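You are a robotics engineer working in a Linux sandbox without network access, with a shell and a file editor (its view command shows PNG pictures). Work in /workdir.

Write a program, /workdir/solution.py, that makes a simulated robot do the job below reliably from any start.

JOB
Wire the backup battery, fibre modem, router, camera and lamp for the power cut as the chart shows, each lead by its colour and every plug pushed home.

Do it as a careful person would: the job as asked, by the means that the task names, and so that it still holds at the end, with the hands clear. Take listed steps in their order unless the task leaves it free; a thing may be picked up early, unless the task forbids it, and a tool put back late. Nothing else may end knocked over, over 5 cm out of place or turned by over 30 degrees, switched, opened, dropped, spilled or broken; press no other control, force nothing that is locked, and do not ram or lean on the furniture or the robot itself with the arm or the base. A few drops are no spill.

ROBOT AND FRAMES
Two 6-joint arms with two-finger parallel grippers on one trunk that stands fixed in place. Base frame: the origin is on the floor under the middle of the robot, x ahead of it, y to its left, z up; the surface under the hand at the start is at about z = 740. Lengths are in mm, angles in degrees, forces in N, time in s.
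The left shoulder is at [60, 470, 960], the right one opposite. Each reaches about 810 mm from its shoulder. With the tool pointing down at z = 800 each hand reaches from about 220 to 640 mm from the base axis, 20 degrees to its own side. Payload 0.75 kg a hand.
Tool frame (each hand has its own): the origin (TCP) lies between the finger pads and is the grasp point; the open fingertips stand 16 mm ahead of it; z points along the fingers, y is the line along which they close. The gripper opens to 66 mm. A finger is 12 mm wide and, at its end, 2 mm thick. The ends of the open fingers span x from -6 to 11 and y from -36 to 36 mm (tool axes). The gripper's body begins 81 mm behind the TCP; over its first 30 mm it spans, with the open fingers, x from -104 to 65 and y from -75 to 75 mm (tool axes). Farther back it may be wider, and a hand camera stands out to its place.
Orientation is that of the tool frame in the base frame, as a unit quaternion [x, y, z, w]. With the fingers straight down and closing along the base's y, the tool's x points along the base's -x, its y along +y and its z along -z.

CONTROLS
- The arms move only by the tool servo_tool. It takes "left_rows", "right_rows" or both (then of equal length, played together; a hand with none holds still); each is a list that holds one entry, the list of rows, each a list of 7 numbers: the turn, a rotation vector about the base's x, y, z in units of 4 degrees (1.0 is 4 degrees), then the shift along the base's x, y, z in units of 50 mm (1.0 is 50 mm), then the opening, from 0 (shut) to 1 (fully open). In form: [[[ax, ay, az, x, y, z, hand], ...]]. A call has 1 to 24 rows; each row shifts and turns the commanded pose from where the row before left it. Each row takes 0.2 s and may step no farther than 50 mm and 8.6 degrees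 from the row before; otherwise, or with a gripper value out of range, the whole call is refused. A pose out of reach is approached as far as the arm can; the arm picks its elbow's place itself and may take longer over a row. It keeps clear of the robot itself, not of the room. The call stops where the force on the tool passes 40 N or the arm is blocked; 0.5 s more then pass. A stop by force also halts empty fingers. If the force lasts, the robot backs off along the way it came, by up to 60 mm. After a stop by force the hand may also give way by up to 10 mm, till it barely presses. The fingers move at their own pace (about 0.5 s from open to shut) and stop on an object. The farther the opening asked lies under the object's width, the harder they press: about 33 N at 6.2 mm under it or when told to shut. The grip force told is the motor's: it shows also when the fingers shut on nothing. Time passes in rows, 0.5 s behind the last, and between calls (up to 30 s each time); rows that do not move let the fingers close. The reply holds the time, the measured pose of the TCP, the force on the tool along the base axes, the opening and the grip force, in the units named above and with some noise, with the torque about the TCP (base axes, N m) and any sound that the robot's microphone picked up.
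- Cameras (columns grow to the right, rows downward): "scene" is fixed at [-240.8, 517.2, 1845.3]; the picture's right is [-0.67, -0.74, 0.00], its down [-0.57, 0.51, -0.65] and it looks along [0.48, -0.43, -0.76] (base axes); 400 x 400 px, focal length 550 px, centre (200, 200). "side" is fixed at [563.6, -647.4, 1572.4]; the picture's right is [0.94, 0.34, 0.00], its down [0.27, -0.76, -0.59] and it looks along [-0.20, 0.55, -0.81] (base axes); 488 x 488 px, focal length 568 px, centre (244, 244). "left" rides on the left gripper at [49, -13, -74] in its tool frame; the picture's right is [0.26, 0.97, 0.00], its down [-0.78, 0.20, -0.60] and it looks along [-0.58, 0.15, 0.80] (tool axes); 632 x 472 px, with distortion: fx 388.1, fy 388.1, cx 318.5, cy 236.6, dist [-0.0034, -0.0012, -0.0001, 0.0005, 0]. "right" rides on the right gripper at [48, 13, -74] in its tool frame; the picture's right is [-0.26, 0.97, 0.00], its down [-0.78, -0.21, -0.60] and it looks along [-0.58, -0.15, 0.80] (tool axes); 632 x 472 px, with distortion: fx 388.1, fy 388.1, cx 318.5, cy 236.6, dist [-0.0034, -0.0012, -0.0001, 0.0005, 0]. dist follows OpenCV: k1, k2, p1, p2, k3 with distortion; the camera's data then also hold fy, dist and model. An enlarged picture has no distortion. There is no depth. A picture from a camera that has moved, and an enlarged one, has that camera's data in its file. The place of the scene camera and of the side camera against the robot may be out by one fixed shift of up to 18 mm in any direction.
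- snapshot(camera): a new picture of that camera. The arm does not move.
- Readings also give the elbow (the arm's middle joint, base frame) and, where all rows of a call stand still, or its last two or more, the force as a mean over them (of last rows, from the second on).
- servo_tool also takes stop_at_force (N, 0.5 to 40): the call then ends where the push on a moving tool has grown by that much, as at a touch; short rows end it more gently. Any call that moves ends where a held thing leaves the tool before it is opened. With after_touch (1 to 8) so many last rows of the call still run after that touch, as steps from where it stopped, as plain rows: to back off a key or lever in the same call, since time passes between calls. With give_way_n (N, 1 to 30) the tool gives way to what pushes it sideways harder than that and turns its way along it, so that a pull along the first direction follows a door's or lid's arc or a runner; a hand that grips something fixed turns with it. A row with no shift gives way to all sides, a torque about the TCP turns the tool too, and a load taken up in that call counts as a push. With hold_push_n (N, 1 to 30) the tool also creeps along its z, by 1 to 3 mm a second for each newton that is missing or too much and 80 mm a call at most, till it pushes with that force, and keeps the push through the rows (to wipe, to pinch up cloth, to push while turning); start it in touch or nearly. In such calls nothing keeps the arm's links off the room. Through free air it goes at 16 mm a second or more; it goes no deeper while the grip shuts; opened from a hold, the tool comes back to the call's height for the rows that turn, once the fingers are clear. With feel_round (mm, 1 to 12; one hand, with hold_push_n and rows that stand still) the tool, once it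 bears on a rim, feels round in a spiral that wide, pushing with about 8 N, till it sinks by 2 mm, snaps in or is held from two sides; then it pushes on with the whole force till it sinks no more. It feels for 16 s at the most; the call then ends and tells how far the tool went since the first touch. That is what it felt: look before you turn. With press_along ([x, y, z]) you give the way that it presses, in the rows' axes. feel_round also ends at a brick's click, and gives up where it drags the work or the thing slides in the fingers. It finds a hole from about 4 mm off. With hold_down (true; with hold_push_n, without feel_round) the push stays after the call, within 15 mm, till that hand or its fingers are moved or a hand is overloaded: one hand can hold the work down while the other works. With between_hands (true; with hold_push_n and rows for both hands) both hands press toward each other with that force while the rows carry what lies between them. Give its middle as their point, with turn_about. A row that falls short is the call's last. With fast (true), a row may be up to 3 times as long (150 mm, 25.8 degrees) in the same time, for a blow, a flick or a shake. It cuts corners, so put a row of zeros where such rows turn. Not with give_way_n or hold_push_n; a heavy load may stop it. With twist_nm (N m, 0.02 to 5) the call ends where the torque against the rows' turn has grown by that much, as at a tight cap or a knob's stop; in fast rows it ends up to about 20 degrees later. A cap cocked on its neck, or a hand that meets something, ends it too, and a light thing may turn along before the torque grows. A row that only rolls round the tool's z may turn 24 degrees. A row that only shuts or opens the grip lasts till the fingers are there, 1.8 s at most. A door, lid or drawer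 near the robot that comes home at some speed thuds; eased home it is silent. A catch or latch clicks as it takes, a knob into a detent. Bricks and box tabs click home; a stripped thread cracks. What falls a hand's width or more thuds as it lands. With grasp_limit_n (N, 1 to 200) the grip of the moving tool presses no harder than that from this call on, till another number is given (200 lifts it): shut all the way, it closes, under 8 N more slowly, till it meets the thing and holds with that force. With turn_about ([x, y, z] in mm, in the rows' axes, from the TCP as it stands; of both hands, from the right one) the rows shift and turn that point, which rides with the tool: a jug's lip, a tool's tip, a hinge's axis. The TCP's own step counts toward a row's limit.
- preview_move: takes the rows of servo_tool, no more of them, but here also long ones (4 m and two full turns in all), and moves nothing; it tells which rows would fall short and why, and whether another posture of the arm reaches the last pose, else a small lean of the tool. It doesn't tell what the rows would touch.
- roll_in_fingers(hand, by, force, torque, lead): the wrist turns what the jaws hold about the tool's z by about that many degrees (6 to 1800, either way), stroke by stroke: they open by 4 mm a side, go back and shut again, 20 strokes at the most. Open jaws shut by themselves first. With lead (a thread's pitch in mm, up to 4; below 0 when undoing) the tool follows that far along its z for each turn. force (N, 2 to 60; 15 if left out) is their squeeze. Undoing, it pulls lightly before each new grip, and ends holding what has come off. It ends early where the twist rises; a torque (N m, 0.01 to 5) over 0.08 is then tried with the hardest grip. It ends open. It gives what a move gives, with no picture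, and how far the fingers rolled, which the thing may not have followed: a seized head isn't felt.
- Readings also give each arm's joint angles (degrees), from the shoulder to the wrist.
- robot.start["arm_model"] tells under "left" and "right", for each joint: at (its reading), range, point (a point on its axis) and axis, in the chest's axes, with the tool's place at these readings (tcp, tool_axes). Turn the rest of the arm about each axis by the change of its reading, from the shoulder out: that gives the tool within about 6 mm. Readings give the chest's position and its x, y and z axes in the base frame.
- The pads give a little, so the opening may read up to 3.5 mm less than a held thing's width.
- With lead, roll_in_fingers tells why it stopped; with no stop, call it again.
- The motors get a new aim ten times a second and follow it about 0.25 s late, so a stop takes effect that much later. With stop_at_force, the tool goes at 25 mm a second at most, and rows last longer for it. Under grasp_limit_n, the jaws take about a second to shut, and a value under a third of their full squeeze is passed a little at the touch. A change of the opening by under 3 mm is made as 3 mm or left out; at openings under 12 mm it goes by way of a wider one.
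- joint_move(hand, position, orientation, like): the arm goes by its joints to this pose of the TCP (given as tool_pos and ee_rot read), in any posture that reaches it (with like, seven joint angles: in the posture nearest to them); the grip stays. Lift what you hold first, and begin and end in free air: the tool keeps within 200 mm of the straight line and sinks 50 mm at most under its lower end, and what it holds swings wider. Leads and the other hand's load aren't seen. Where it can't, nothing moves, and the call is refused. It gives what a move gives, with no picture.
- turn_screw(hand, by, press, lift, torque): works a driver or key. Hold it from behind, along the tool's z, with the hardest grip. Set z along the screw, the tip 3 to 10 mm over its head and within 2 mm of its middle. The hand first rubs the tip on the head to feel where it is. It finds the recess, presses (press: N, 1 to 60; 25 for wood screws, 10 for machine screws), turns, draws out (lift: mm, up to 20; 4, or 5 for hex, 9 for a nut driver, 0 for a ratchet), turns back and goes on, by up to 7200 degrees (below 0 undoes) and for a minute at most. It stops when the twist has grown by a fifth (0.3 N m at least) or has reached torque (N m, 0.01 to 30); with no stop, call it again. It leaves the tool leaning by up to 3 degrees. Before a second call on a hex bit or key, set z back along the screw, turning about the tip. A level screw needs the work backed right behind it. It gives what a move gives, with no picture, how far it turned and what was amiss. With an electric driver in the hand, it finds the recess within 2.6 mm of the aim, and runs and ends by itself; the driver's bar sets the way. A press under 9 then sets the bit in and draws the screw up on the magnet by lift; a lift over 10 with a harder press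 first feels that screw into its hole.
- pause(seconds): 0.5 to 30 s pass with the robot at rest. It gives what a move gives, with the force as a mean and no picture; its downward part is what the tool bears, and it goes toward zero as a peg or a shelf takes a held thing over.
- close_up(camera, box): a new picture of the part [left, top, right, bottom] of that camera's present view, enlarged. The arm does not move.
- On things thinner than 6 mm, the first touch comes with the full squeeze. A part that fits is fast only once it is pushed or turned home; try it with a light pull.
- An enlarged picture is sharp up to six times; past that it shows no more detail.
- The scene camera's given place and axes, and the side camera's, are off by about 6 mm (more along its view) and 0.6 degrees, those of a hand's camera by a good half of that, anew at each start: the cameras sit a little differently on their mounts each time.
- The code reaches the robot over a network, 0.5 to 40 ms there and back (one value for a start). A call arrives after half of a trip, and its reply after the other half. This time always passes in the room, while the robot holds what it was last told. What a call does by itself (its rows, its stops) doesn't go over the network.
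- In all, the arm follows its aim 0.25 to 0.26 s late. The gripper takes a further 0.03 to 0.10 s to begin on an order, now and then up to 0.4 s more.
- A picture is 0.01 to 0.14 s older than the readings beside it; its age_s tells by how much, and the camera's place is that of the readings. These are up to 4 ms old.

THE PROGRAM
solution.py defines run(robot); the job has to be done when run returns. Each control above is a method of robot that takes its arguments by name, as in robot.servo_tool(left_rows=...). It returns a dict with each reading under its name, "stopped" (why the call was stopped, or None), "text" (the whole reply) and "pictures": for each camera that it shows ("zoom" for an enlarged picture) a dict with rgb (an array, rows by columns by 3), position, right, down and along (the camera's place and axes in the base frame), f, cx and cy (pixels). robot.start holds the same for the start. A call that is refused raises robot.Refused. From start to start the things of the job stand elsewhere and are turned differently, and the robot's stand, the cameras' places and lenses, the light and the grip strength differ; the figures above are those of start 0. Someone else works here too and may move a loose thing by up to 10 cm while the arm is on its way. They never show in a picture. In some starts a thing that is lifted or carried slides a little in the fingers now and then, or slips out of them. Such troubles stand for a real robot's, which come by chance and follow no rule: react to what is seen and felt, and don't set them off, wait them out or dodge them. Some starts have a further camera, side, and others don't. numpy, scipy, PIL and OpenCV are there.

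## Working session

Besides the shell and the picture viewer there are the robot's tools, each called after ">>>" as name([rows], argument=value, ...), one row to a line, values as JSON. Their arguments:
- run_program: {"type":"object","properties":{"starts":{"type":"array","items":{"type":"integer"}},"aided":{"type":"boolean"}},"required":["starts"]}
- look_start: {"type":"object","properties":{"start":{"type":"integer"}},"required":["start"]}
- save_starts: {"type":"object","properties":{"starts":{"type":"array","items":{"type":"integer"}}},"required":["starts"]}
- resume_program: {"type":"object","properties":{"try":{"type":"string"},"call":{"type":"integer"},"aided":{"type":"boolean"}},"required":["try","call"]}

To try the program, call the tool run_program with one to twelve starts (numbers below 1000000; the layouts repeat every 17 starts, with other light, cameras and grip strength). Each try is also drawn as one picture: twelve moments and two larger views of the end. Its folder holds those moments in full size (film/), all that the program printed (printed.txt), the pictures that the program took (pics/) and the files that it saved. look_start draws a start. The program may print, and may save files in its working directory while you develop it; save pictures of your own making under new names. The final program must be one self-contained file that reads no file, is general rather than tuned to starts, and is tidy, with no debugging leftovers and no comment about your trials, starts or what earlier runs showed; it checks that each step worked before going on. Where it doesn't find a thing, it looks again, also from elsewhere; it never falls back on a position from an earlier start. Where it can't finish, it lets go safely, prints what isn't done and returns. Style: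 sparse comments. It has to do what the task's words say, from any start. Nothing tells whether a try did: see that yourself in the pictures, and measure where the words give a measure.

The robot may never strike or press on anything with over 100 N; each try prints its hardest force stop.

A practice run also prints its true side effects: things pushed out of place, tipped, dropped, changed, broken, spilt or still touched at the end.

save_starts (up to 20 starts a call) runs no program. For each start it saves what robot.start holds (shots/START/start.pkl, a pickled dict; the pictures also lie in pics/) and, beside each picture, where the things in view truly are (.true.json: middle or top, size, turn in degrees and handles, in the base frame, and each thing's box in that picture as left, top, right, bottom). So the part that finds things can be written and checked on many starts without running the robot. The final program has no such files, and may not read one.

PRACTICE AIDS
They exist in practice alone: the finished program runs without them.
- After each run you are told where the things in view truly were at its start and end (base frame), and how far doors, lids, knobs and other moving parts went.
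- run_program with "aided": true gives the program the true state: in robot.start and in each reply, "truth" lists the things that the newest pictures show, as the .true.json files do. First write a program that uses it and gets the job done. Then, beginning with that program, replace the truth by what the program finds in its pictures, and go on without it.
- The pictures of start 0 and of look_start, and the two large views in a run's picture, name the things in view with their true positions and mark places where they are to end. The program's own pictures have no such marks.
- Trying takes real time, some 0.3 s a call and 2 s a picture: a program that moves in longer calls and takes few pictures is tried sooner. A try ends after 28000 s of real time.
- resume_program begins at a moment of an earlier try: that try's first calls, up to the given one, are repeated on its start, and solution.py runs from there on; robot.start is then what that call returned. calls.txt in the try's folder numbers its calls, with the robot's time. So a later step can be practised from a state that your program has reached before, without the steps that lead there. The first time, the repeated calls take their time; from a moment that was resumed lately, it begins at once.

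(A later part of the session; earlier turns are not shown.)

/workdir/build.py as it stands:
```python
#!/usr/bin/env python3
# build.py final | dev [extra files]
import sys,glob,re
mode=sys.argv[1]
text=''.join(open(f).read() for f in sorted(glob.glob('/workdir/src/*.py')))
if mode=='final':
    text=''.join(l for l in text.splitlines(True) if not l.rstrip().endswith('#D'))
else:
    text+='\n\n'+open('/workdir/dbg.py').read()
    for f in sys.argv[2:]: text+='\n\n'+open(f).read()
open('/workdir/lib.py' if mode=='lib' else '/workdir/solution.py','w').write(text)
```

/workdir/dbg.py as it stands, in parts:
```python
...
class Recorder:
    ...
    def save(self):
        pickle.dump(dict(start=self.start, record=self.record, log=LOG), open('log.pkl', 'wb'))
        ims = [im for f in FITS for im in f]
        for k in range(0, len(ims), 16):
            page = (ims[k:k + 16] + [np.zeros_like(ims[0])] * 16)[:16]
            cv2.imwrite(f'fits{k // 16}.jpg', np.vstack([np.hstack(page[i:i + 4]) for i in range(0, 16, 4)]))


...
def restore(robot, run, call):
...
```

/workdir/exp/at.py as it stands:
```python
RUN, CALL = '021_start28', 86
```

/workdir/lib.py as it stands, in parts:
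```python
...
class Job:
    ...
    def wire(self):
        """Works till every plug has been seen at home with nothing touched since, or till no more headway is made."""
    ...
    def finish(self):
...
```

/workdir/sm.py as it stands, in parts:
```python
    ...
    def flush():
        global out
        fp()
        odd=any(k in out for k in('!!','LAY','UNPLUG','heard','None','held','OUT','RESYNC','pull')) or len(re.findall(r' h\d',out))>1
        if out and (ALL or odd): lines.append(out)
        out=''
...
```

```bash
cd /workdir && cat src/g_job.py | tail -n +261; cat dbg.py; cat sm.py
```

```text
            plans = (self.planner.put_at([self.plan], spot) for _, spot in self.planner.spots(self.plan.plug, self.plan.socket))
            for plan in itertools.islice(filter(None, plans), 1):
                try:
                    self.lay_down(plan)
                except Trouble as trouble:
                    print(trouble)
        if self.engaged:
            self.let_go(arm)

    def line_up(self, plan, in_hand):
        """Brings a held plug before its socket and measures both. Returns the socket's pose and the plug's in the hand."""
        arm, mouth = plan.arm, self.board.mouth(plan.socket)
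        self.travel(arm, gate_pose(arm, mouth, in_hand), step=25)
        held = plan.plug._replace(pose=arm.tool() @ in_hand)
        view = arm.zoom(np.vstack([held.pose(corners((-36, 10, -12, 12, -9, 9))), mouth(corners((0, 0, -14, 14, -10, 12)))]))
        held = fit_held(view, held)
        print('   held', round(held.score, 2), in_hand.local(view.tool.local(held.pose.p)), np.degrees(turn_between(np.eye(3), in_hand.R.T @ view.tool.R.T @ held.pose.R)))  #D
        in_hand = view.tool.inverse() @ held.pose
        if held.score < .2 or arm.width < 5 or clearance(self.board, mouth @ in_hand.inverse(), arm.width) < -1:
            raise Trouble(f'the {held.colour} plug has slipped')
        place = match_socket(view, plan.socket, mouth, 3)
        print('   socket', None if place is None else mouth.local(place), arm.width)  #D
        return mouth if place is None else Pose(place, mouth.R), in_hand

    def approach(self, plan, mouth, in_hand):
        """Steers a held plug's tip into the socket's mouth. Returns by how much the command leads the joints in free air."""
        arm, length, axis = plan.arm, KINDS[plan.socket.kind].tip[0], mouth.R[:, 0]
        tip, home = in_hand([length, 0, 0]), mouth @ in_hand.inverse()
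        for _ in range(3):
            arm.move(home.shifted(-axis * (length + 45)), step=20)
            arm.move(home.shifted(-axis * (length + 22)), step=10)
            error = arm.glide(tip, mouth.p, axis, (15, 10, 7, 4.8, 3.2, 1.7))
            print('   settled', error, mouth.local(arm.tool()(tip)), np.degrees(turn_between(home.R, arm.tool().R)))  #D
            if error < .9:
                break
        lead = arm.command - arm.q
        arm.glide(tip, mouth.p, axis, (0, -1.5, -3))
        return lead

    def press(self, plan, mouth, in_hand, lead, force, capped=True):
        """Presses a held plug along its socket's axis, or pulls if the force is negative. Returns how deep its tip is."""
        arm, axis = plan.arm, mouth.R[:, 0]
        tip = in_hand([KINDS[plan.socket.kind].tip[0], 0, 0])
        ahead = mouth.local(arm.tool()(in_hand.p))[0] + np.sign(force)
        command = arm.joints_for((mouth @ in_hand.inverse()).shifted(axis * ahead)) + lead + arm.bend(tip, axis, force, capped)
        arm.send([(arm.command + command) / 2, command, command] if capped else [command, arm.command])
        print('   push', force, mouth.local(arm.tool()(tip)), np.degrees(turn_between(mouth.R, (arm.tool() @ in_hand).R)), arm.force, arm.width)  #D
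        return mouth.local(arm.tool()(tip))[0]

    def push_home(self, plan, mouth, in_hand, lead):
        """Pushes harder and harder till the plug is heard to snap in, then eases off. Tells whether it did."""
        arm, length = plan.arm, KINDS[plan.socket.kind].tip[0]
        arm.heard_snap = False
        try:
            for force in PUSH_FORCES:
                depth = self.press(plan, mouth, in_hand, lead, force)
                on_rim = force >= 12 and depth < .17 * length
                if arm.heard_snap or on_rim or depth > length + 3 or np.linalg.norm(arm.force) > 35:
                    break
            for more in (12, 22):
                if not arm.heard_snap and .4 * length < depth < length + 3:
                    depth = self.press(plan, mouth, in_hand, lead, force + more, capped=False)
        except Trouble as trouble:
            print(trouble)
        self.press(plan, mouth, in_hand, lead, 0)
        return arm.heard_snap

    def pull_out(self, plan, mouth, in_hand):
        """Pulls harder and harder till the held plug is clear of its socket."""
        for force in range(4, 46, 3):
            if self.press(plan, mouth, in_hand, plan.arm.sag, -force) < -2:
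                plan.arm.heard_pop = False
                return plan.arm.move((mouth @ in_hand.inverse()).shifted(mouth.R[:, 0] * -55), step=15)
        raise Trouble(f'the {plan.plug.colour} plug does not come out')

    def plug_in(self, plan, in_hand):
        """Lines a plug up and pushes it home; after each miss it is measured anew and aimed a little differently."""
        for shift in AIM_SHIFTS:
            mouth, in_hand = self.line_up(plan, in_hand)
            mouth = mouth.shifted(mouth.R @ [0, *shift])
            checkpoint(self, plan=plan, mouth=mouth, in_hand=in_hand)  #D
            self.unchecked += [plan.socket] * (plan.socket not in self.unchecked)
            if self.push_home(plan, mouth, in_hand, self.approach(plan, mouth, in_hand)):
                self.board.filled.add(plan.socket)
                return self.let_go(plan.arm)
            self.pull_out(plan, mouth, in_hand)
        raise Trouble(f'the {plan.plug.colour} plug does not go in')

    def grip_in_socket(self, plan):
        self.use(plan.arm)
        self.board.filled.discard(plan.socket)
        self.unchecked.append(plan.socket)
        plan.arm.opening = opening_for(plan.plug.kind, plan.hold)
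        self.travel(plan.arm, backed_off(grasp_pose(plan.plug, plan.hold), 35))
        return self.close_on(plan)

    def reseat(self, plug, socket):
        """Takes hold of a plug that is only part way in and pushes it on, or else plugs it in anew."""
        self.plan = plan = cheapest(self.planner.regrips(plug, socket))
        if plan is None:
            raise Trouble(f'there is no room to take the {plug.colour} plug')
        mouth, in_hand = self.board.mouth(socket), self.grip_in_socket(plan)
        if self.push_home(plan, mouth, in_hand, plan.arm.sag):
            self.board.filled.add(socket)
            return self.let_go(plan.arm)
        self.pull_out(plan, mouth, in_hand)
        self.plug_in(plan, in_hand)

    def plug_at(self, socket):
        """The plug in a socket as seen from above, or None if there is none."""
        mouth, shares = self.board.mouth(socket), []
        guesses = [Plug(0, socket.colour, socket.kind, mouth.varied(np.r_[-out, -yaw / 9, 0, 0, 0, yaw]))
                   for out, yaw in ((0, 0), (6, 0), (0, 12), (0, -12))]
        top = strip(mouth.shifted(UP * KINDS[socket.kind].body[2] / 3), (-12, -2), (.5, 3))
        for yaw, pitch in ((0, -10), (30, 0), (-30, 0)):
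            station = self.viewpoint(mouth([-12, 0, 0]), 150, self.arms, yaw, pitch)
            view = self.look_from(station, mouth(corners((-42, 12, -16, 16, -10, 10))))
            plug = guesses[0]
            for guess in guesses:
                if plug.score < .7:
                    plug = max(plug, fit_plug([view], guess, SEATED_SPREAD, (5, 3, 1.5, .8)), key=lambda fit: fit.score)
            if plug.score > .35:
                return plug
            shares.append((colourfulness(view.sample(view.rgb, top), socket.colour, view.wood) > 0).mean())
            print('   share', shares[-1])  #D
        return guesses[0] if np.median(shares) > .7 else None

    def check(self, socket):
        """Looks whether a socket's plug is home, and pushes it on if it stands out."""
        plug = self.plug_at(socket)
        print('   gap', plug and -self.board.mouth(socket).local(plug.pose.p)[0], socket.device, socket.label, plug and round(plug.pose.yaw - self.board.pose.yaw))  #D
        if plug is None:
            self.board.filled.discard(socket)
        elif self.board.mouth(socket).local(plug.pose.p)[0] < -HOME_GAP:
            self.reseat(plug, socket)
        else:
            self.board.filled.add(socket)

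    def take(self):
        """Takes hold of the planned plug, on the table or in its socket. Returns its pose in the tool's frame."""
        if self.plan.socket in self.board.filled:
            print('PLAN', self.robot.calls, self.plan.socket, round(self.plan.cost), self.plan.arm.side, tuple(self.plan.hold), 'UNPLUG', self.board.pose.local(self.plan.spot.p), self.board.pose.local(self.plan.foot.p))  #D
            in_hand = self.grip_in_socket(self.plan)
            self.pull_out(self.plan, self.board.mouth(self.plan.socket), in_hand)
            return in_hand
        above, self.plan = self.inspect(self.plan)
        print('PLAN', self.robot.calls, self.plan.socket, round(self.plan.cost), self.plan.arm.side, tuple(self.plan.hold), self.plan.spot and self.board.pose.local(self.plan.spot.p), *([self.board.pose.local(self.plan.foot.p), 'LAY'] if self.plan.foot else []))  #D
        return self.pick(self.plan, above)

    def next_step(self):
        """Maps the table, then takes one plug to its socket, or it or its whole lead to a better place."""
        self.survey(SURVEY_SHIFTS[self.fruitless % len(SURVEY_SHIFTS)])
        checkpoint(self)  #D
        self.fruitless += 1
        self.plan = self.planner.next_plan()
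        if self.plan is None:
            raise Trouble('no loose plug can be taken')
        in_hand, self.fruitless = self.take(), 0
        plan, colour = self.plan, self.plan.plug.colour
        if plan.foot:
            self.lay_out(plan, in_hand)
            self.lay_down(plan)
            self.planner.on_top, self.planner.strikes[colour] = colour, 0
        elif plan.spot:
            self.lay_down(plan)
        else:
            self.carry(plan, in_hand)
            self.planner.on_top = colour
            self.plug_in(plan, in_hand)
            self.planner.strikes[colour] = 0

    def wire(self):
        """Works till every plug has been seen at home with nothing touched since, or till no more headway is made."""
        for _ in range(5 * MOST_STEPS):
            complete = len(self.board.filled) == len(SOCKETS)
            weary = self.fruitless > 15 or self.planner.steps.total() >= MOST_STEPS
            if self.touched and (complete or weary or self.fruitless > 3 or any(arm.heard_pop for arm in self.arms)):
                self.unchecked = [socket for socket in SOCKETS[::self.active.sign] if socket in self.board.filled | {*self.unchecked}]
                self.touched = False
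                for arm in self.arms:
                    arm.heard_pop = False
            if not self.unchecked and (complete or weary):
                return
            try:
                self.free_hand()
                self.plan = None
                if self.unchecked:
                    self.check(self.unchecked.pop(0))
                else:
                    self.next_step()
            except (Trouble, self.robot.Refused) as trouble:
                print('TROUBLE', self.robot.calls, end=' ')  #D
                print(trouble)
                self.planner.setbacks += [self.plan] if self.plan else []

    def finish(self):
        for step in (self.free_hand, lambda: self.park(self.active)):
            try:
                step()
            except (Trouble, self.robot.Refused) as trouble:
                print(trouble)
        for socket in SOCKETS:
            if socket not in self.board.filled or socket in self.unchecked:
                print(f'not done: the {socket.colour} plug for {socket.device} {socket.label}')


def run(robot):
    job = Job(robot)
    try:
        for arm in job.arms:
            job.calibrate(arm)
    except (Trouble, robot.Refused) as trouble:
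        print(f'nothing is wired: {trouble}')
        return
    pickle.dump(dict(state=job.board.state, errors=[a.errors for a in job.arms]), open('cal.pkl', 'wb'))  #D
    job.wire()
    job.finish()
import pickle, time, os, sys
np.set_printoptions(precision=2, suppress=True, linewidth=190)
LOG = []
CALL_CAP = 2400


def note(arm, reply):
    extra = [l for l in reply['text'].split('\n') if not l.startswith(('left_', 'right_', 'chest', 'clock', 'stops so far')) and 'joints allow' not in l]
    if extra or reply['stopped']:
        print('  NOTE', getattr(arm.robot, 'calls', 0), reply['clock'], reply['stopped'], extra)
    LOG.append(('move', getattr(arm.robot, 'calls', 0), arm.side, arm.command.copy(), arm.q.copy(), arm.sag.copy(), arm.force.copy(), arm.width))


class Recorder:
    def __init__(self, robot):
        self.inner, self.start, self.calls, self.record, self.truth = robot, robot.start, 0, [], robot.start.get('truth')
        self.Refused = robot.Refused

    def __getattr__(self, name):
        if name.startswith('__') or name == 'inner':
        def call(**kw):
            self.calls += 1
            if self.calls > CALL_CAP: raise RuntimeError('call cap')
            reply = getattr(self.inner, name)(**kw)
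            light = dict(reply)
            if 'pictures' in light:
                light['pictures'] = {k: dict({a: b for a, b in v.items() if a != 'rgb'}, png=cv2.imencode('.png', np.ascontiguousarray(v['rgb']), [cv2.IMWRITE_PNG_COMPRESSION, 1])[1]) for k, v in reply['pictures'].items()}
            if reply.get('truth'):
                self.truth = reply['truth']
            self.record.append((self.calls, name, kw, light))
            return reply
        return call

    def save(self):
        pickle.dump(dict(start=self.start, record=self.record, log=LOG), open('log.pkl', 'wb'))
        ims = [im for f in FITS for im in f]
        for k in range(0, len(ims), 16):
            page = (ims[k:k + 16] + [np.zeros_like(ims[0])] * 16)[:16]
            cv2.imwrite(f'fits{k // 16}.jpg', np.vstack([np.hstack(page[i:i + 4]) for i in range(0, 16, 4)]))


FITS = []


def show_fit(views, plug, change, edges):
    print(f'   fit {views[-1].call} v{len(views)} {plug.colour} {plug.kind} {plug.score:.2f}', change)
    ims = []
    for v, e in zip(views, edges):
        pts, n, scale = outline(v, plug.pose, plug.kind); u = v.pixels(plug.pose(pts)); c = v.pixels(plug.pose([-13, 0, 0]))
        k = 7 / scale; M = np.array([[-k, 0, 160 + k * c[0]], [0, -k, 140 + k * c[1]]])
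        im = cv2.warpAffine((255 * (v.rgb / 255.) ** .7).astype('u1')[..., ::-1].copy(), M, (320, 280), flags=cv2.INTER_LINEAR)
        for p in u @ M[:, :2].T + M[:, 2]: cv2.circle(im, tuple((p * 8).astype(int)), 5, (255, 0, 255), -1, cv2.LINE_AA, 3)
        for p in e[2] @ M[:, :2].T + M[:, 2]: cv2.circle(im, tuple((p * 8).astype(int)), 5, (255, 255, 0), -1, cv2.LINE_AA, 3)
        cv2.putText(im, f'{v.call} {plug.kind} {plug.score:.2f}', (3, 14), 0, .5, (255, 255, 255)); ims.append(im)
    FITS.append(ims)


def checkpoint(job, **more):
    robot = job.robot
    views, job.board.sightings, fit = job.board.sightings, [], job.board.__dict__.pop('fit', None)
    job.__dict__.pop('views', None)
    state = dict(job={k: v for k, v in job.__dict__.items() if k not in ('robot', 'arms', 'board', 'planner')}, state=job.board.state, more=more, filled=job.board.filled,
                 planner=dict(labels=job.planner.labels, setbacks=job.planner.setbacks, steps=dict(job.planner.steps), strikes=dict(job.planner.strikes), on_top=job.planner.on_top),
                 arms=[{k: v for k, v in a.__dict__.items() if k != 'robot'} for a in job.arms])
    job.board.sightings = views
    pickle.dump(flatten(state, job), open(f'ck{robot.calls}.pkl', 'wb')); print('CHECKPOINT', robot.calls)


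def flatten(x, job):
    if isinstance(x, Pose): return ('@Pose', x.p, x.R)
    if isinstance(x, Arm): return ('@Arm', job.arms.index(x))
    if hasattr(x, '_fields'): return ('@' + type(x).__name__, *[flatten(v, job) for v in x])
    if isinstance(x, dict): return ('@dict', [(flatten(k, job), flatten(v, job)) for k, v in x.items()])
    if isinstance(x, set): return ('@set', [flatten(v, job) for v in x])
    if isinstance(x, (list, tuple)): return type(x)(flatten(v, job) for v in x)
    return x


def unflatten(x, job):
    if isinstance(x, tuple) and x and isinstance(x[0], str) and x[0].startswith('@'):
        if x[0] == '@Arm': return job.arms[x[1]]
        if x[0] == '@dict': return {unflatten(k, job): unflatten(v, job) for k, v in x[1]}
        if x[0] == '@set': return {unflatten(v, job) for v in x[1]}
        return globals()[x[0][1:]](*[unflatten(v, job) for v in x[1:]])
    if isinstance(x, (list, tuple)): return type(x)(unflatten(v, job) for v in x)
    return x


def restore(robot, run, call):
    start = robot.start
    robot.start = pickle.load(open(f'/workdir/runs/{run}/log.pkl', 'rb'))['start']
    job = Job(robot); robot.calls = call
    state = unflatten(pickle.load(open(f'/workdir/runs/{run}/ck{call}.pkl', 'rb')), job)
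    job.__dict__.update(state['job']); job.board.set_state(state['state'])
    for a, d in zip(job.arms, state['arms']): a.__dict__.update(d)
    job.board.filled = state.get('filled', job.board.filled)
    if 'planner' in state:
        job.planner.__dict__.update(state['planner']); job.planner.steps, job.planner.strikes = Counter(job.planner.steps), Counter(job.planner.strikes)
    else:
        job.planner.labels = job.__dict__.pop('labels')[12:, :910]
    return job, state['more']


PAL = np.array([(0, 255, 255), (0, 0, 255), (0, 0, 0), (255, 80, 0), (255, 255, 255), (0, 200, 0), (90, 90, 90), (40, 70, 110), (60, 100, 150)], 'u1')


def show_map(job):
    im = PAL[job.planner.labels][::-1, ::-1].copy(); cv2.putText(im, str(job.robot.calls), (3, 280), 0, .6, (255, 255, 255))
    cv2.imwrite(f'map{job.robot.calls:04d}.png', im)
import sys,re,glob
# compact: one line per plan; -a prints all, else only odd ones
ALL='-a' in sys.argv
runs=[r.split('/')[-1] for a in sys.argv[1:] if a!='-a' for r in sorted(glob.glob(f'runs/{a}*' if 'start' not in a else f'runs/{a}'),key=lambda r:int(r.split('start')[1]))]
f=lambda l:[float(x) for x in re.findall(r'-?\d+\.?\d*(?:e-?\d+)?',l)]
for run in runs:
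    out=''; push=[]; lines=[]; order=''; gaps=[]; last=None
    def fp():
        global push,out
        if push:
            P=[f(l) for l in push]; L=max(P,key=lambda p:p[0]); M=min(P,key=lambda p:p[0])
            out+=(' F%d x%.1f'%(L[0],L[1]) if L[0]>0 else '')+(' pull%d'%M[0] if M[0]<0 else ''); push=[]
    def flush():
        global out
        fp()
        odd=any(k in out for k in('!!','LAY','UNPLUG','heard','None','held','OUT','RESYNC','pull')) or len(re.findall(r' h\d',out))>1
        if out and (ALL or odd): lines.append(out)
        out=''
    fit=None; tail=''
    for l in open(f'runs/{run}/dbg.txt'):
        t=l.strip()
        if t.startswith('push'): push.append(l); continue
        if t.startswith('NOTE'):
            if 'snap' in l: out+='*'
            elif 'heard' in l: out+=' '+re.search(r'heard[^\']*',l).group(0)
            continue
        fp()
        if t.startswith('fit'):
            w=t.split(); s=float(w[5]); fit=(w[1],max(s,fit[1])) if fit and fit[0]==w[1] else (w[1],s); continue
        if t.startswith('PLAN'):
            flush(); m=re.search(r"PLAN (\d+) Socket\(device='(\w+)', label='([\w ]+)'.*colour='(\w+)'\) (\d+) (\w+) \((.*?)\) (.*)",t)
            out=f'{m[1]} {m[2][:3]} {m[4][:3]} c{m[5]} {m[6][0]} '+m[7].replace(' ','').replace(',0.7,0,',';')+('' if m[8]=='None' else ' UNPLUG' if 'UNPLUG' in m[8] else ' LAY' if 'LAY' in m[8] else ' RELAY')+' i%d'%(fit[1]*100)
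            order+=(m[4][0].upper() if m[4]=='blue' else m[4][0])+('' if m[8]=='None' else '^' if 'UNPLUG' in m[8] else '~' if 'LAY' in m[8] else "'")
        elif t.startswith('TROUBLE'): out+=' !! '+t[8:70]; flush()
        elif t.startswith('time'): flush(); tail='t%d calls %s'%(float(t.split()[1]),t.split()[2])
        elif t.startswith(('Trace','nothing','not done','File')) or 'Error' in t: flush(); lines.append(t[:150])
        elif t.startswith('the '): out+=' held-up'
        elif t.startswith('resync'): out+=' RESYNC'
        elif t.startswith('held'): out+=' h%d'%(f(t)[0]*100)+(' roll%d'%f(t)[4] if abs(f(t)[4])>4 else '')
        elif t.startswith('settled'): out+=' s%.1f'%f(t)[0]
        elif t.startswith('grip'): out+=' p%d g%.1f'%(fit[1]*100 if fit else 0,f(t)[0])
        elif t.startswith('gap'):
            if 'None' in t: out+=' None:'+''.join(t.split()[2:])
            else:
                gaps.append(f(t)[0])
                if gaps[-1]>2.2: out+=' OUT%.1f'%gaps[-1]
    flush()
    print('==',run,order,tail,'gaps %.1f..%.1f'%(min(gaps[-12:]),max(gaps[-12:])) if gaps else ''); 
    for l in lines: print('  ',l)
```

```bash
cd /workdir && ls exp runs | tail -80 | tr '\n' ' '; ls runs/025_start47 | head -60 | tr '\n' ' '; cat exp/cont.py 2>/dev/null; python3 sm.py -a 025_start47 | cut -c1-170
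```

```text
p.py r1.py r2.py r3.py r4.py r5.py r6.py trace.py  runs: 002_start0 003_start0 004_start0 005_start0 006_start0 007_start0 008_start0 009_start0 009_start13 009_start16 009_start3 010_start0 010_start13 010_start16 010_start3 011_start0 011_start1 011_start2 011_start3 011_start4 011_start5 011_start6 011_start7 011_start8 012_start0 012_start1 012_start8 013_start0 014_start8 015_start8 016_start8 017_start8 018_start10 018_start11 018_start12 018_start9 019_start11 019_start13 019_start14 019_start15 019_start16 019_start17 019_start18 019_start19 019_start20 019_start21 019_start22 019_start23 020_start20 021_start24 021_start25 021_start26 021_start27 021_start28 021_start29 021_start30 021_start31 021_start32 021_start33 021_start35 021_start37 022_start24 023_start24 024_start28 025_start34 025_start36 025_start38 025_start45 025_start46 025_start47 cal.pkl calls.txt chart.png ck1040.pkl ck1060.pkl ck1102.pkl ck113.pkl ck1142.pkl ck1190.pkl ck1209.pkl ck1250.pkl ck1269.pkl ck1309.pkl ck1355.pkl ck1374.pkl ck1407.pkl ck1450.pkl ck1469.pkl ck1510.pkl ck1528.pkl ck1569.pkl ck1588.pkl ck161.pkl ck1629.pkl ck1677.pkl ck1697.pkl ck1735.pkl ck1754.pkl ck189.pkl ck213.pkl ck250.pkl ck350.pkl ck459.pkl ck483.pkl ck588.pkl ck615.pkl ck725.pkl ck751.pkl ck799.pkl ck818.pkl ck83.pkl ck859.pkl ck889.pkl ck930.pkl ck979.pkl ck999.pkl dbg.txt film film.png fits0.jpg fits1.jpg fits10.jpg fits11.jpg fits12.jpg fits13.jpg fits14.jpg fits15.jpg fits16.jpg fits17.jpg fits18.jpg == 025_start47 w~w~www~w~w~w~w~w~b~bby~yyg~g~ggB~BBrrw~ww t3983 calls 1802 gaps -1.0..1.0
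   86 BAC whi c14 r 12,10,-30;6 LAY i81 p73 g0.0 !! 96 the fingers did not shut on the sides of the white plug
   116 BAC whi c37 r 42,10,-30,0,0,6 LAY i82 p80 g2.7
   171 BAC whi c4 r 16,25,0;6 i40 !! 173 the white plug is not where it was
    !! 198 the white plug is no longer where it was
   222 CAM whi c7 r 16,20,0;6 i47 p25 g7.8 !! 232 the fingers did not shut on the sides of the white plug
   260 BAC whi c42 r 5,-10,0;6 LAY i36 !! 262 the white plug is not where it was
    None:LAMP5V None:CAMERA5V None:CAMERALAN None:BACKUPUSBB None:BACKUPUSBA None:BACKUP12V None:BACKUP9V None:ROUTERLAN None:ROUTER12V None:ROUTERWAN None:FIBRE9V None:F
   358 CAM whi c53 r 12,30,0;6 LAY i43 p37 g7.8 !! 368 the fingers did not shut on the sides of the white plug
    None:LAMP5V None:CAMERA5V None:CAMERALAN None:BACKUPUSBB None:BACKUPUSBA None:BACKUP12V None:BACKUP9V None:ROUTERLAN None:ROUTER12V None:ROUTERWAN None:FIBRE9V None:F
   488 CAM whi c63 r 18,10,0;6 LAY i71 p31 g8.9 !! 498 the fingers did not shut on the sides of the white plug
    None:LAMP5V None:CAMERA5V None:CAMERALAN None:BACKUPUSBB None:BACKUPUSBA None:BACKUP12V None:BACKUP9V None:ROUTERLAN None:ROUTER12V None:ROUTERWAN None:FIBRE9V None:F
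   597 BAC whi c70 r 12,30,0;6 LAY i33 !! 599 the white plug is not where it was
   624 CAM whi c79 r 5,30,0;6 LAY i44 p30 g7.8 !! 634 the fingers did not shut on the sides of the white plug
    None:LAMP5V None:CAMERA5V None:CAMERALAN None:BACKUPUSBB None:BACKUPUSBA None:BACKUP12V None:BACKUP9V None:ROUTERLAN None:ROUTER12V None:ROUTERWAN None:FIBRE9V None:F
   734 BAC whi c82 r 42,-10,0,0,0,6 LAY i32 !! 736 the white plug is not where it was
   754 ROU bla c7 r 12,30,0;6 LAY i78 p70 g10.5
   802 BAC bla c2 r 12,25,0;6 i56 p59 g10.8 h100 s0.4* F20 x10.9
   873 ROU bla c2 l 12,25,0;6 i55 p51 g10.5 h100 s0.6* F20 x10.9
   934 FIB yel c35 l 12,30,0;6 LAY i88 p79 g13.0
   983 FIB yel c7 l 12,25,0;6 i84 p81 g13.0 h97 s0.3* F20 x13.5
   1044 ROU yel c2 l 12,25,0;6 i87 p86 g12.7 h99 s0.6* F22 x14.0
   1104 BAC gre c7 r 12,10,0;6 LAY i60 p61 g15.9 !! 1117 the right arm was held up: stopped in row 2 (right hand):
    RESYNC
   1145 BAC gre c19 r 18,30,0;6 LAY i87 p40 g15.9
   1193 BAC gre c4 r 16,25,0;6 i82 p71 g15.9 h94 s0.6* F20 x11.0
   1253 LAM gre c15 r 12,35,0;6 i93 p95 g11.9 h82 s0.6* F16 x7.2
   1312 CAM blu c14 r 30,10,0,0.3,0,6 LAY i85 p77 g5.7
   1358 ROU blu c2 r 12,25,0;6 i89 p89 g13.0 h83 s0.2 F24 x10.1 held-up pull-16 h90 s0.6* F22 x13.9 RESYNC
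   1453 CAM blu c9 r 12,25,0;6 i83 p80 g13.0 h100 s0.4* F20 x13.7
   1512 FIB red c12 l 12,25,10;6 i92 p81 g10.8 h100 s0.6* F20 x9.8
   1572 BAC red c10 r 12,25,0;3 i91 p88 g10.5 h100 s0.7* F20 x9.9
   1632 BAC whi c94 r 18,10,0;6 LAY i78 p78 g15.9
   1680 BAC whi c16 r 9,35,0;6 i80 p71 g15.9 h96 s0.8* F14 x8.7
   1738 CAM whi c23 r 9,25,0;6 i83 p75 g11.9 h91 s0.9* F14 x5.5
```

```bash
cd /workdir && sed -n '159,162p' runs/025_start47/calls.txt | cut -c1-200; ls exp; python3 sm.py -a 025_start34 025_start45 025_start36 | cut -c1-150 | grep -v "None:LAMP"
```

```text
159 329.1 s snapshot
160 331.8 s servo_tool
161 331.8 s snapshot
162 336.4 s servo_tool
arm.py
at.py
base.py
cal0.py
e2.py
e3.py
e4.py
e5.py
e6.py
e7.py
flip.py
full.py
lift.py
p.py
r1.py
r2.py
r3.py
r4.py
r5.py
r6.py
trace.py
== 025_start34 yyww'wb~bb^bbbggBBrrw^w~ t3344 calls 1643 gaps -1.0..1.6
   84 FIB yel c2 l 12,25,0;6 i82 p78 g12.7 h93 s0.6* F24 x14.6
   146 ROU yel c16 l 12,25,0;3 i84 p80 g13.0 h97 s0.6* F18 x12.9
   204 BAC whi c12 r 12,25,0;6 i100 p79 g15.8 h100 s0.9 s0.4* F26 x8.7
   275 CAM whi c15 r 30,10,15,0.3,0,6 RELAY i83 p75 g5.3
   313 CAM whi c2 r 12,25,0;6 i85 p82 g12.0 h90 s0.2* F12 x5.2
   369 BAC bla c11 r 12,30,0;6 LAY i56 p51 g10.3
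   416 ROU bla c8 l 16,20,0;6 i61 p62 g10.6 h100 s0.2* F22 x11.6 !! 474 no loose plug can be taken
    !! 489 no loose plug can be taken
    !! 504 no loose plug can be taken
   519 ROU bla c15 l 12,25,0;6 UNPLUG i70 p70 g10.8 heard: pop pull-22 None:FIBRE9V None:ROUTER12V None:ROUTERLAN None:BACKUP9V None:BACKUP12V None:BA
   628 ROU bla c2 l 12,25,0;6 i64 p84 g10.6 h100 s0.6* F12 x10.7
   690 BAC bla c10 r 12,25,0;3 i50 p50 g10.8 h14 !! 706 the black plug has slipped
   732 BAC bla c6 r 16,30,0;6 i76 p57 g10.6 h33 s0.5* F22 x9.5
   793 LAM gre c12 r 12,35,0;6 i88 p83 g11.8 h76 s0.3* F16 x5.1
   852 BAC gre c33 r 12,25,0;3 i85 p80 g15.8 h96 s0.4* F16 x9.2
   909 ROU blu c2 l 12,25,0;6 i82 p81 g12.7 h91 s0.2* F16 x13.7
   966 CAM blu c2 r 12,25,0;6 i81 p56 g12.7 h96 s0.6* F20 x14.5
   1026 BAC red c2 r 12,25,0;6 i84 p77 g10.3 h96 s0.9* F20 x4.4 held-up RESYNC
   1087 FIB red c2 l 12,25,0;6 i96 p73 g10.3 h100 s0.9* F20 x9.6 None:CAMERA5V !! 1171 no loose plug can be taken
    !! 1186 no loose plug can be taken
    !! 1201 no loose plug can be taken
   1216 BAC whi c5 r 12,25,0;6 UNPLUG i40 p40 g15.8 heard: pop pull-28 !! 1238 the right arm was held up: stopped in row 9 (right hand):
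    RESYNC !! 1252 the right arm was held up: stopped in row 3 (right hand):
    RESYNC None:CAMERA5V None:BACKUPUSBA
   1302 BAC whi c25 r 30,10,-15,0.3,0,6 LAY i83 p73 g5.8 heard: thud !! 1315 the right arm was held up: stopped in row 7 (right hand):
    RESYNC !! 1334 no loose plug can be taken
    !! 1349 no loose plug can be taken
    !! 1364 no loose plug can be taken
    !! 1379 no loose plug can be taken
    None:CAMERA5V None:BACKUPUSBA !! 1428 no loose plug can be taken
    !! 1453 the white plug is no longer where it was
    !! 1469 no loose plug can be taken
    !! 1493 the white plug is no longer where it was
    !! 1508 no loose plug can be taken
    !! 1523 no loose plug can be taken
    !! 1548 the white plug is no longer where it was
    !! 1564 no loose plug can be taken
    !! 1587 the white plug is no longer where it was
    !! 1602 no loose plug can be taken
    !! 1617 no loose plug can be taken
    !! 1642 the white plug is no longer where it was
   not done: the white plug for BACKUP USB A
   not done: the white plug for CAMERA 5V
== 025_start45 w~w~w~w~w~wwy~yyr~rrw'w'w'w^wg~ggb~bbB~BBwg^g t5044 calls 1901 gaps -1.2..0.9
   98 BAC whi c44 r 12,10,-15,4.3,0,6 LAY i80 p71 g0.0 !! 108 the fingers did not shut on the sides of the white plug
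   128 CAM whi c55 r 12,10,15;6 LAY i85 p82 g12.1
   175 CAM whi c48 r 12,10,0;6 LAY i81 p81 g11.8
   223 BAC whi c32 r 5,30,0;6 LAY i82 p77 g15.8 heard: thud !! 235 the right arm was held up: stopped in row 5 (right hand): 
    RESYNC
   257 BAC whi c49 r 18,30,0;6 LAY i82 p80 g15.8
   305 BAC whi c4 r 16,25,0;6 i79 p73 g15.8 h99 s0.8* F14 x8.4
   362 CAM whi c23 r 16,15,0;6 i81 p81 g11.8 h77 s1.5 s0.5 F12 x0.6 pull-4 h87 s1.8 s0.7* F14 x5.6
   459 ROU yel c62 r 12,10,0;6 LAY i75 p57 g13.0
   505 FIB yel c2 l 12,25,0;6 i79 p55 g13.0 h86 s0.5* F14 x13.9
   563 ROU yel c2 l 12,25,0;6 i86 p77 g12.7 h62 s0.6* F18 x13.2
   621 BAC red c27 r 30,10,0,0.3,0,6 LAY i86 p89 g5.6
   667 FIB red c3 l 12,25,0;6 i95 p87 g10.5 h100 s1.5 s0.4* F16 x9.6
   858 CAM whi c9 r 12,-10,0;6 RELAY i63 p55 g8.1 !! 871 the fingers did not shut on the sides of the white plug
   891 CAM whi c15 r 18,10,0,0.7,180,6 RELAY i66 !! 894 the white plug is not where it was
   922 CAM whi c15 r 5,-10,0;6 RELAY i56 p27 g7.8 !! 935 the fingers did not shut on the sides of the white plug
   1064 BAC whi c4 r 16,25,0;6 i79 p79 g15.8 h100 s0.3* F14 x9.4
   1122 BAC gre c21 r 30,10,0,0.3,0,6 LAY i83 p71 g5.3
   1169 BAC gre c2 r 12,25,0;6 i80 p87 g15.8 h100 s0.7* F26 x9.3
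   1232 LAM gre c20 r 12,35,0;6 i77 p79 g11.8 h78 s0.6* F22 x7.5
   1294 BAC bla c19 r 12,10,0;3 LAY i63 p52 g10.5
   1342 ROU bla c2 r 12,25,0;6 i68 p67 g10.8 h100 s0.7* F16 x11.6 !! 1397 no loose plug can be taken
    !! 1412 no loose plug can be taken
   1432 BAC bla c26 r 16,25,0;6 i85 p43 g10.2 h60 s0.4* F12 x11.8
   1489 CAM blu c23 r 12,30,0,4.3,0,6 LAY i65 p65 g13.0
   1539 ROU blu c2 r 12,25,0;6 i81 p82 g13.0 h96 s0.7* F16 x13.3
   1597 CAM blu c22 r 16,20,0;6 i74 p77 g13.0 h100 s0.8* F24 x13.9
    !! 1773 no loose plug can be taken
    !! 1788 no loose plug can be taken
   1888 BAC gre c2 r 12,25,0;6 i79 p67 g15.8
   Traceback (most recent call last):
   File "solution.py", line 1673, in run
   File "solution.py", line 1549, in run
   File "solution.py", line 1523, in wire
   File "solution.py", line 1502, in next_step
   File "solution.py", line 1323, in carry
   File "solution.py", line 1131, in travel
   File "solution.py", line 284, in follow
   File "solution.py", line 263, in send
   File "solution.py", line 1576, in call
   if self.calls > CALL_CAP: raise RuntimeError('call cap')
   RuntimeError: call cap
== 025_start36 w~wwwy~yyg~ggB~gB~B~B~B~B~BB'Bb~b~bbr~rr t3620 calls 1607 gaps -1.1..0.9
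   86 BAC whi c24 r 42,10,-15,0,0,6 LAY i96 p91 g3.0
   134 CAM whi c2 r 12,25,0;6 i79 p72 g11.9 h96 s0.3* F12 x5.7
   190 BAC whi c3 r 12,25,0;6 i72 p75 g15.8 h100 !! 206 the white plug has slipped
   233 BAC whi c8 r 16,20,0;6 i78 p62 g15.8 h97 s0.4 F12 x0.0 pull-4 h100 s1.0 s0.5* F26 x8.4
   325 FIB yel c7 l 12,10,0;6 LAY i87 p82 g12.9
   372 ROU yel c2 l 12,25,0;6 i86 p81 g12.9 h99 s0.6* F14 x11.8
   429 FIB yel c2 l 12,25,0;6 i88 p77 g12.9 h99 s1.1 s0.4* F20 x12.8
   496 BAC gre c20 r 18,30,0;6 LAY i79 p97 g15.8
   544 BAC gre c4 r 12,25,0;6 i79 p77 g15.8 h98 s0.2* F18 x9.2
   603 LAM gre c20 r 12,35,0;6 i80 p80 g11.9 h91 s0.5* F18 x6.4
   663 CAM blu c26 r 42,10,0,0,0,3 LAY i69 p69 g1.7 heard: pop !! 675 the right arm was held up: stopped in row 8 (right hand): 
   756 LAM gre c12 r 12,30,0;6 i77 p79 g11.9 h91 s0.2* F12 x6.0
   813 CAM blu c33 r 12,30,0,4.3,0,6 LAY i68 p33 g10.9 !! 823 the fingers did not shut on the sides of the blue plug
   845 ROU blu c29 r 12,30,-15;6 LAY i64 p65 g10.9 !! 855 the fingers did not shut on the sides of the blue plug
   875 CAM blu c47 r 30,10,0,0.3,0,6 LAY i69 p53 g10.6 !! 885 the fingers did not shut on the sides of the blue plug
   906 ROU blu c38 r 18,30,0;6 LAY i64 p56 g10.9 !! 916 the fingers did not shut on the sides of the blue plug
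    None:CAMERALAN None:BACKUP12V None:BACKUP9V None:ROUTERLAN None:ROUTER12V None:FIBRE9V
   986 CAM blu c64 r 42,30,0,0,0,6 LAY i63 p54 g2.3
   1035 CAM blu c5 r 16,25,0;6 i75 p65 g12.9 h99 s0.4* F16 x12.8
   1093 ROU blu c17 l 12,10,0,0.7,180,6 RELAY i94 p79 g12.9
   1131 ROU blu c4 l 12,25,0;6 i72 p61 g12.9 h81 s0.5* F18 x13.4
   1202 ROU bla c22 l 12,10,0;6 LAY i39 p33 g10.6 !! 1214 the left arm was held up: stopped in row 5 (left hand): t
    RESYNC
   1252 BAC bla c28 r 12,10,0,4.3,0,6 LAY i33 p54 g10.6
   1298 ROU bla c4 l 16,25,0;6 i84 p84 g10.6 h100 s1.2 s0.4* F14 x10.6
   1363 BAC bla c13 r 12,25,-10;6 i57 p57 g10.6 h100 s0.7* F16 x10.7
   1421 BAC red c25 r 12,10,0;3 LAY i79 p72 g10.6
   1468 BAC red c2 r 12,25,0;6 i85 p84 g10.6 h89 s0.3* F20 x6.8 held-up RESYNC
   1529 FIB red c2 l 12,25,0;6 i100 p76 g10.6 h93 s0.9 s0.1* F38 x13.5
```

```bash
cd /workdir && cat > exp/cont.py <<'EOF'
def run(robot):
    import traceback
    global CALL_CAP
    def clock_of(run, call):
        return float([l for l in open(f'/workdir/runs/{run}/calls.txt') if l.split()[0] == str(call)][0].split()[1])
    RUN, CALL, more = min(CASES, key=lambda c: abs(clock_of(c[0], c[1]) - robot.start['clock']))
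    robot = Recorder(robot); sys.stdout = open('dbg.txt', 'w', buffering=1); t = time.time()
    CALL_CAP = CALL + more
    print('resumed', RUN, CALL)
    try:
        job, _ = restore(robot, RUN, CALL)
        for a in job.arms: a.__dict__.setdefault('heard_pop', False)
        job.wire(); job.finish()
    except Exception: print(traceback.format_exc()[-300:])
    finally: print('time', time.time() - t, robot.calls); robot.save(); sys.stdout.flush()
EOF
echo "CASES = [('025_start47', 161, 330)]" > exp/at.py; ./build.py dev exp/at.py exp/cont.py
```

```text
(no output)
```

>>> resume_program(try="025_start47", call=161)

```text
start 47: the program ran to its end; ended at 856 s after 330 calls; force stops 0; side effects: none; picture: runs/026_start47/film.png
truly, at the start (base frame, mm): yellow lead middle [444.0, -15.0, 743.0]; yellow plug middle [452.0, 169.0, 746.0], turned -5.0 degrees; yellow plug middle [456.0, -199.0, 746.0], turned -171.0 degrees; white lead middle [441.0, -231.0, 743.0]; white plug middle [467.0, -31.0, 745.0], turned -10.0 degrees; white plug middle [423.0, -430.0, 744.0], turned 177.0 degrees; black lead middle [396.0, -130.0, 743.0]; black plug middle [340.0, 65.0, 746.0], turned 16.0 degrees; black plug middle [449.0, -327.0, 746.0], turned -165.0 degrees; green lead middle [330.0, -331.0, 743.0]; green plug middle [338.0, -105.0, 745.0], turned -2.0 degrees; green plug middle [321.0, -555.0, 744.0], turned -178.0 degrees; red lead middle [264.0, -85.0, 743.0]; red plug middle [291.0, -332.0, 746.0], turned -174.0 degrees; blue lead middle [295.0, -199.0, 743.0]; blue plug middle [253.0, 67.0, 746.0], turned 8.0 degrees
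truly, at the end (base frame, mm): yellow lead middle [389.0, 0.0, 745.0]; yellow plug middle [449.0, 172.0, 746.0], turned -30.0 degrees; white lead middle [321.0, -230.0, 747.0]; white plug middle [320.0, -30.0, 745.0], turned 179.0 degrees; white plug middle [372.0, -397.0, 750.0], turned 64.0 degrees; black lead middle [395.0, -130.0, 743.0]; black plug middle [341.0, 66.0, 746.0], turned 15.0 degrees; black plug middle [445.0, -328.0, 746.0], turned -166.0 degrees; green lead middle [330.0, -331.0, 743.0]; green plug middle [338.0, -105.0, 745.0], turned -2.0 degrees; green plug middle [321.0, -555.0, 744.0], turned -178.0 degrees; red lead middle [264.0, -85.0, 743.0]; red plug middle [238.0, 163.0, 746.0], turned 4.0 degrees; red plug middle [291.0, -332.0, 746.0], turned -174.0 degrees; blue lead middle [290.0, -198.0, 743.0]; blue plug middle [254.0, 68.0, 746.0], turned 9.0 degrees
```

```bash
cd /workdir && grep -v "^   fit\|dangle" runs/026_start47/dbg.txt | cut -c1-200 | head -70; cat mp.py gp.py gf.py
```

```text
resumed 025_start47 161
CHECKPOINT 176
   lead white 0 [(0.75, 'usb-a', -170.0, 121.0, 90), (0.6, 'usb-c', -191.0, -301.0, -90)]
PLAN 179 Socket(device='CAMERA', label='5V', y=-23, kind='usb-c', colour='white') 10 right (12, 30, 0, 0.7, 0, 6) [-100.  -280.     6.5]
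   at grasp [ 0.22  0.69 -0.15] [ 0.56 -0.31  0.35]
   grip 7.8 [13, np.int64(9)]
   plug at [-194.09 -301.36    6.71] in hand [-8.25  0.   19.24]
CHECKPOINT 220
   lead white 1 [(0.85, 'usb-a', -175.0, -74.0, 84), (0.72, 'usb-c', -49.0, -326.0, 66)]
PLAN 223 Socket(device='BACKUP', label='USB A', y=-23, kind='usb-a', colour='white') 12 right (9, 25, 0, 0.7, 0, 3) None
   at grasp [-0.15 -0.66 -1.34] [-0.57  0.84 -0.75]
   grip 15.9 [17, np.int64(10)]
   plug at [-176.    -74.61    6.8 ] in hand [-4.41  0.   19.25]
   held 1.0 [ 1.39  0.43 -0.45] [-1.15  1.72  1.46]
   socket [ 0.    0.08 -0.  ] 15.9
CHECKPOINT 239
   settled 1.2321769694319813 [-1.79 -0.88 -0.87] [-0.    0.39 -0.05]
   settled 0.6251794127252853 [-2.56  0.52  0.35] [-0.04 -0.14 -0.18]
   push 1.5 [1.78 1.11 0.02] [-0.23  0.15  0.14] [-11.1  -5.1   5.6] 15.9
   push 3 [2.75 0.87 0.13] [-0.11  0.12  0.35] [-7.8 -2.4  4.2] 15.9
   push 5 [3.77 0.87 0.19] [-0.14  0.01  0.61] [-12.6  -3.7   5. ] 15.9
   push 7 [4.08 0.87 0.17] [-0.17  0.03  0.59] [-16.7  -5.3   3.7] 15.9
   push 9 [ 6.07  0.56 -0.13] [-0.15  0.06  0.63] [-16.8  -4.2   3.7] 15.9
  NOTE 264 507.1 None ['heard: snap']
   push 12 [8.05 0.5  0.09] [-0.26 -0.04  1.02] [-17.1  -2.3   3.8] 15.9
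   push 0 [8.45 0.37 0.19] [0.06 0.06 0.53] [-6.7 -3.2  5.2] 15.9
   gap -0.02827546257946454 BACKUP USB A 0
CHECKPOINT 284
   lead white 0 [(0.94, 'usb-c', -104.0, -340.0, -12)]
PLAN 292 Socket(device='CAMERA', label='5V', y=-23, kind='usb-c', colour='white') 30 right (16, 15, 0, 0.7, 0, 3) None
   at grasp [-0.26  1.26 -0.23] [-0.1   0.08 -0.01]
   grip 14.3 [13, np.int64(9)]
   plug at [-103.75 -341.12    3.58] in hand [-11.99  -0.    17.33]
   held 0.4 [-0.06 -0.48  2.2 ] [ 0.29 -8.82  1.39]
   socket [ 0.    0.06 -0.31] 14.3
CHECKPOINT 308
   settled 0.4855639051733982 [-1.59 -0.14 -0.46] [-0.28  0.2   0.04]
   push 1.5 [ 0.89 -0.01 -0.34] [ 0.09  0.87 -0.23] [-6.5  0.2  6.3] 14.3
   push 3 [ 0.89  0.03 -0.34] [ 0.09  0.87 -0.09] [-10.2   0.    5.9] 14.3
   push 5 [ 0.97 -0.01 -0.45] [ 0.18  0.89 -0.18] [-9.5  0.5  6.9] 14.3
   push 7 [ 0.98 -0.11 -0.46] [ 0.19  0.87 -0.18] [-11.1  -0.5   5.6] 14.3
   push 9 [ 1.07 -0.11 -0.55] [ 0.19  0.86 -0.18] [-12.5   0.2   5.9] 14.3
   push 12 [ 1.14 -0.19 -0.64] [ 0.17  0.79 -0.17] [-16.   -0.4   6.2] 14.3
   push 0 [ 0.92 -0.26 -0.71] [ 0.14  0.79 -0.08] [-3.1 -0.4  5.7] 14.3
   push -4 [ 0.75 -0.05 -1.08] [ 0.11  0.21 -0.16] [6.6 0.  2. ] 14.3
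   push -7 [-5.61  0.85 -3.98] [ 0.18  0.92 -0.16] [ 5.6  0.2 -0.3] 14.3
   held 0.41 [-0.28  0.03 -0.13] [0.11 0.44 0.4 ]
   socket [-0.    0.02 -0.36] 14.3
CHECKPOINT 331
   settled 0.17628186089635628 [-1.41  0.17  0.04] [-0.12 -0.06  0.43]
   push 1.5 [ 0.39 -0.14 -0.69] [-0.31  0.57  0.4 ] [-6.4 -0.7  4.3] 14.3
   push 3 [ 0.48 -0.1  -0.79] [-0.24  0.53  0.17] [-6.4  0.1  4.1] 14.3
   push 5 [ 0.48 -0.1  -0.79] [-0.24  0.53  0.17] [-9.5 -0.1  4.7] 14.3
   push 7 [ 0.47 -0.02 -0.81] [-0.09  0.55  0.09] [-11.1   1.2   3.5] 14.3
   push 9 [ 0.57 -0.02 -0.8 ] [-0.09  0.54  0.09] [-16.    0.3   2.2] 14.3
   push 12 [ 0.58 -0.   -0.92] [-0.13  0.54  0.08] [-18.7  -1.1   3.1] 14.3
   push 0 [ 0.68 -0.25 -1.67] [-0.2   0.29 -0.04] [1.5 1.5 4.9] 14.3
   push -4 [ 0.11  0.1  -1.28] [-0.1   0.   -0.01] [7.6 1.  0.8] 14.3
   push -7 [-7.43  1.28 -4.75] [-0.27  1.19 -0.25] [ 0.8 -1.3 -0.7] 14.3
   held 0.43 [-0.19  0.14 -0.28] [-0.03  0.93  0.61]
   socket [ 0.    0.24 -0.4 ] 14.3
CHECKPOINT 354
   settled 0.2743188071458311 [-2.14 -0.17 -0.21] [-0.32  0.15  0.06]
   push 1.5 [ 0.64 -0.03 -0.37] [-0.36  0.74  0.02] [-3.5  1.   6.4] 14.3
   push 3 [ 0.65  0.03 -0.47] [-0.33  0.72  0.11] [-5.2  0.7  6.3] 14.3
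   push 5 [ 0.62 -0.   -0.57] [-0.3   0.73  0.36] [-7.1  0.5  5.3] 14.3
   push 7 [ 0.67 -0.   -0.53] [-0.33  0.67  0.36] [-9.   0.2  5.4] 14.3
   push 9 [ 0.67  0.02 -0.64] [-0.26  0.66  0.36] [-12.8   0.8   3.8] 14.3
   push 12 [ 0.77  0.01 -0.64] [-0.27  0.65  0.4 ] [-12.4   0.8   6.3] 14.3
   push 0 [ 0.48 -0.06 -0.96] [-0.34  0.5   0.16] [1.4 1.2 3.7] 14.3
import sys,glob,cv2,numpy as np
# mp.py cols scale run:i,j,k ... maps by index (negative allowed) or by call (c123)
cols,sc=int(sys.argv[1]),float(sys.argv[2]); ims=[]
for a in sys.argv[3:]:
    run,idx=a.split(':'); fs=sorted(glob.glob(f'runs/{run}/map*.png'))
    for i in idx.split(','):
        f=[f for f in fs if int(f[-8:-4])<=int(i[1:])][-1] if i[0]=='c' else fs[int(i)]
        im=cv2.resize(cv2.imread(f)[:250,40:-40],None,fx=sc,fy=sc,interpolation=cv2.INTER_AREA); cv2.putText(im,run.split('start')[1]+':'+f[-8:-4],(3,im.shape[0]-5),0,.45,(255,255,255)); ims.append(cv2.copyMakeBorder(im,0,2,0,2,0))
while len(ims)%cols: ims.append(ims[0]*0)
cv2.imwrite('v/a.png',np.vstack([np.hstack(ims[i:i+cols]) for i in range(0,len(ims),cols)]))
import sys,pickle,cv2,numpy as np
# gp.py run cols scale calls...   montage of the pictures of these calls (or a range a-b)
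run,cols,sc=sys.argv[1],int(sys.argv[2]),float(sys.argv[3])
L=pickle.load(open(f'runs/{run}/log.pkl','rb')); want=set()
for a in sys.argv[4:]:
    lo,hi=(a.split('-')*2)[:2]; want|=set(range(int(lo),int(hi)+1))
ims=[]
for n,name,kw,r in L['record']:
    if n in want and r.get('pictures'):
        for k,p in r['pictures'].items():
            im=cv2.imdecode(p['png'],1)[::-1,::-1,::-1]; im=(255*(im/255.)**.75).astype('u1')
            im=cv2.resize(im,(int(632*sc),int(472*sc)),interpolation=cv2.INTER_AREA); cv2.putText(im,f'{n} {kw["camera"]}',(4,14),0,.5,(0,255,255)); ims.append(im)
while len(ims)%cols: ims.append(ims[0]*0)
cv2.imwrite('v/a.png',np.vstack([np.hstack(ims[i:i+cols]) for i in range(0,len(ims),cols)]))
import sys,re,cv2,numpy as np
# gf.py run:call[,call..] ...  montage of fit pictures by call number
ims=[]
for a in sys.argv[1:]:
    run,calls=a.split(':'); calls=set(calls.split(',')); k=0; L=[l for l in open(f'runs/{run}/dbg.txt')]
    for i,l in enumerate(L):
        if l.startswith('   fit '):
            n=int(l.split()[2][1])
            if l.split()[1] in calls:
                print(run,l.strip())
                for j in range(k,k+n):
                    p=cv2.imread(f'runs/{run}/fits{j//16}.jpg'); r,c=divmod(j%16,4); ims.append(p[r*280:r*280+280,c*320:c*320+320])
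            k+=n
while len(ims)%4: ims.append(ims[0]*0)
cv2.imwrite('v/a.png',np.vstack([np.hstack(ims[i:i+4]) for i in range(0,len(ims),4)]))
```

```bash
cd /workdir && grep -v "^   fit\|dangle\|   push" runs/026_start47/dbg.txt | cut -c1-200 | tail -n +33 | head -50; python3 gp.py 026_start47 4 0.5 177-181 285-310 && cp v/a.png v/c.png; python3 mp.py 2 0.7 026_start47:0,1,2,3
```

```text
CHECKPOINT 331
   settled 0.17628186089635628 [-1.41  0.17  0.04] [-0.12 -0.06  0.43]
   held 0.43 [-0.19  0.14 -0.28] [-0.03  0.93  0.61]
   socket [ 0.    0.24 -0.4 ] 14.3
CHECKPOINT 354
   settled 0.2743188071458311 [-2.14 -0.17 -0.21] [-0.32  0.15  0.06]
   held 0.44 [-0.13  0.01  0.2 ] [ 0.03 -0.53 -0.1 ]
TROUBLE 376 the white plug has slipped
   share 0.6
   share 0.8
   share 0.7
   gap None CAMERA 5V None
CHECKPOINT 405
   lead white 1 [(0.92, 'usb-c', -72.0, -297.0, 12)]
PLAN 413 Socket(device='CAMERA', label='5V', y=-23, kind='usb-c', colour='white') 21 right (12, 35, 0, 0.7, 0, 6) None
  NOTE 414 713.4 None ["right hand out of reach, approached as far as the arm can: row 12 (row 12: the arm can't take that pose from this posture; short by 2.0 mm and 4.0 degrees)"]
TROUBLE 414 the right arm was held up: out of reach
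   resync [-0.09 -0.05 -0.34  1.08  0.46 -0.3 ] [ 0.01 -0.39 -0.8  -0.07  0.17  0.03] [-0.01  0.99 -0.1   0.07 -0.17 -0.03]
CHECKPOINT 431
   lead white 2 [(0.93, 'usb-c', -73.0, -297.0, 6)]
PLAN 439 Socket(device='CAMERA', label='5V', y=-23, kind='usb-c', colour='white') 27 right (16, 15, 0, 0.7, 0, 6) None
TROUBLE 441 the white plug is not where it was
CHECKPOINT 457
   lead white 3 [(0.91, 'usb-c', -70.0, -298.0, 6)]
PLAN 457 Socket(device='BACKUP', label='USB A', y=-23, kind='usb-a', colour='white') 23 right (12, 25, 0, 0.7, 0, 6) UNPLUG [-170.  126.    5.] [-110. -300.    5.]
   at grasp [-0.6   0.26 -0.7 ] [-0.06 -0.12  0.04]
   grip 15.9 [17, np.int64(10)]
  NOTE 473 813.7 None ['heard: pop']
ution.py", line 271, in send
    reply = self.robot.servo_tool(**{self.side + '_rows': [rows.round(9).tolist()]})
  File "solution.py", line 1683, in call
    if self.calls > CALL_CAP: raise RuntimeError('call cap')
                              ^^^^^^^^^^^^^^^^^^^^^^^^^^^^^^
RuntimeError: call cap

time 782.937023639679 492
```

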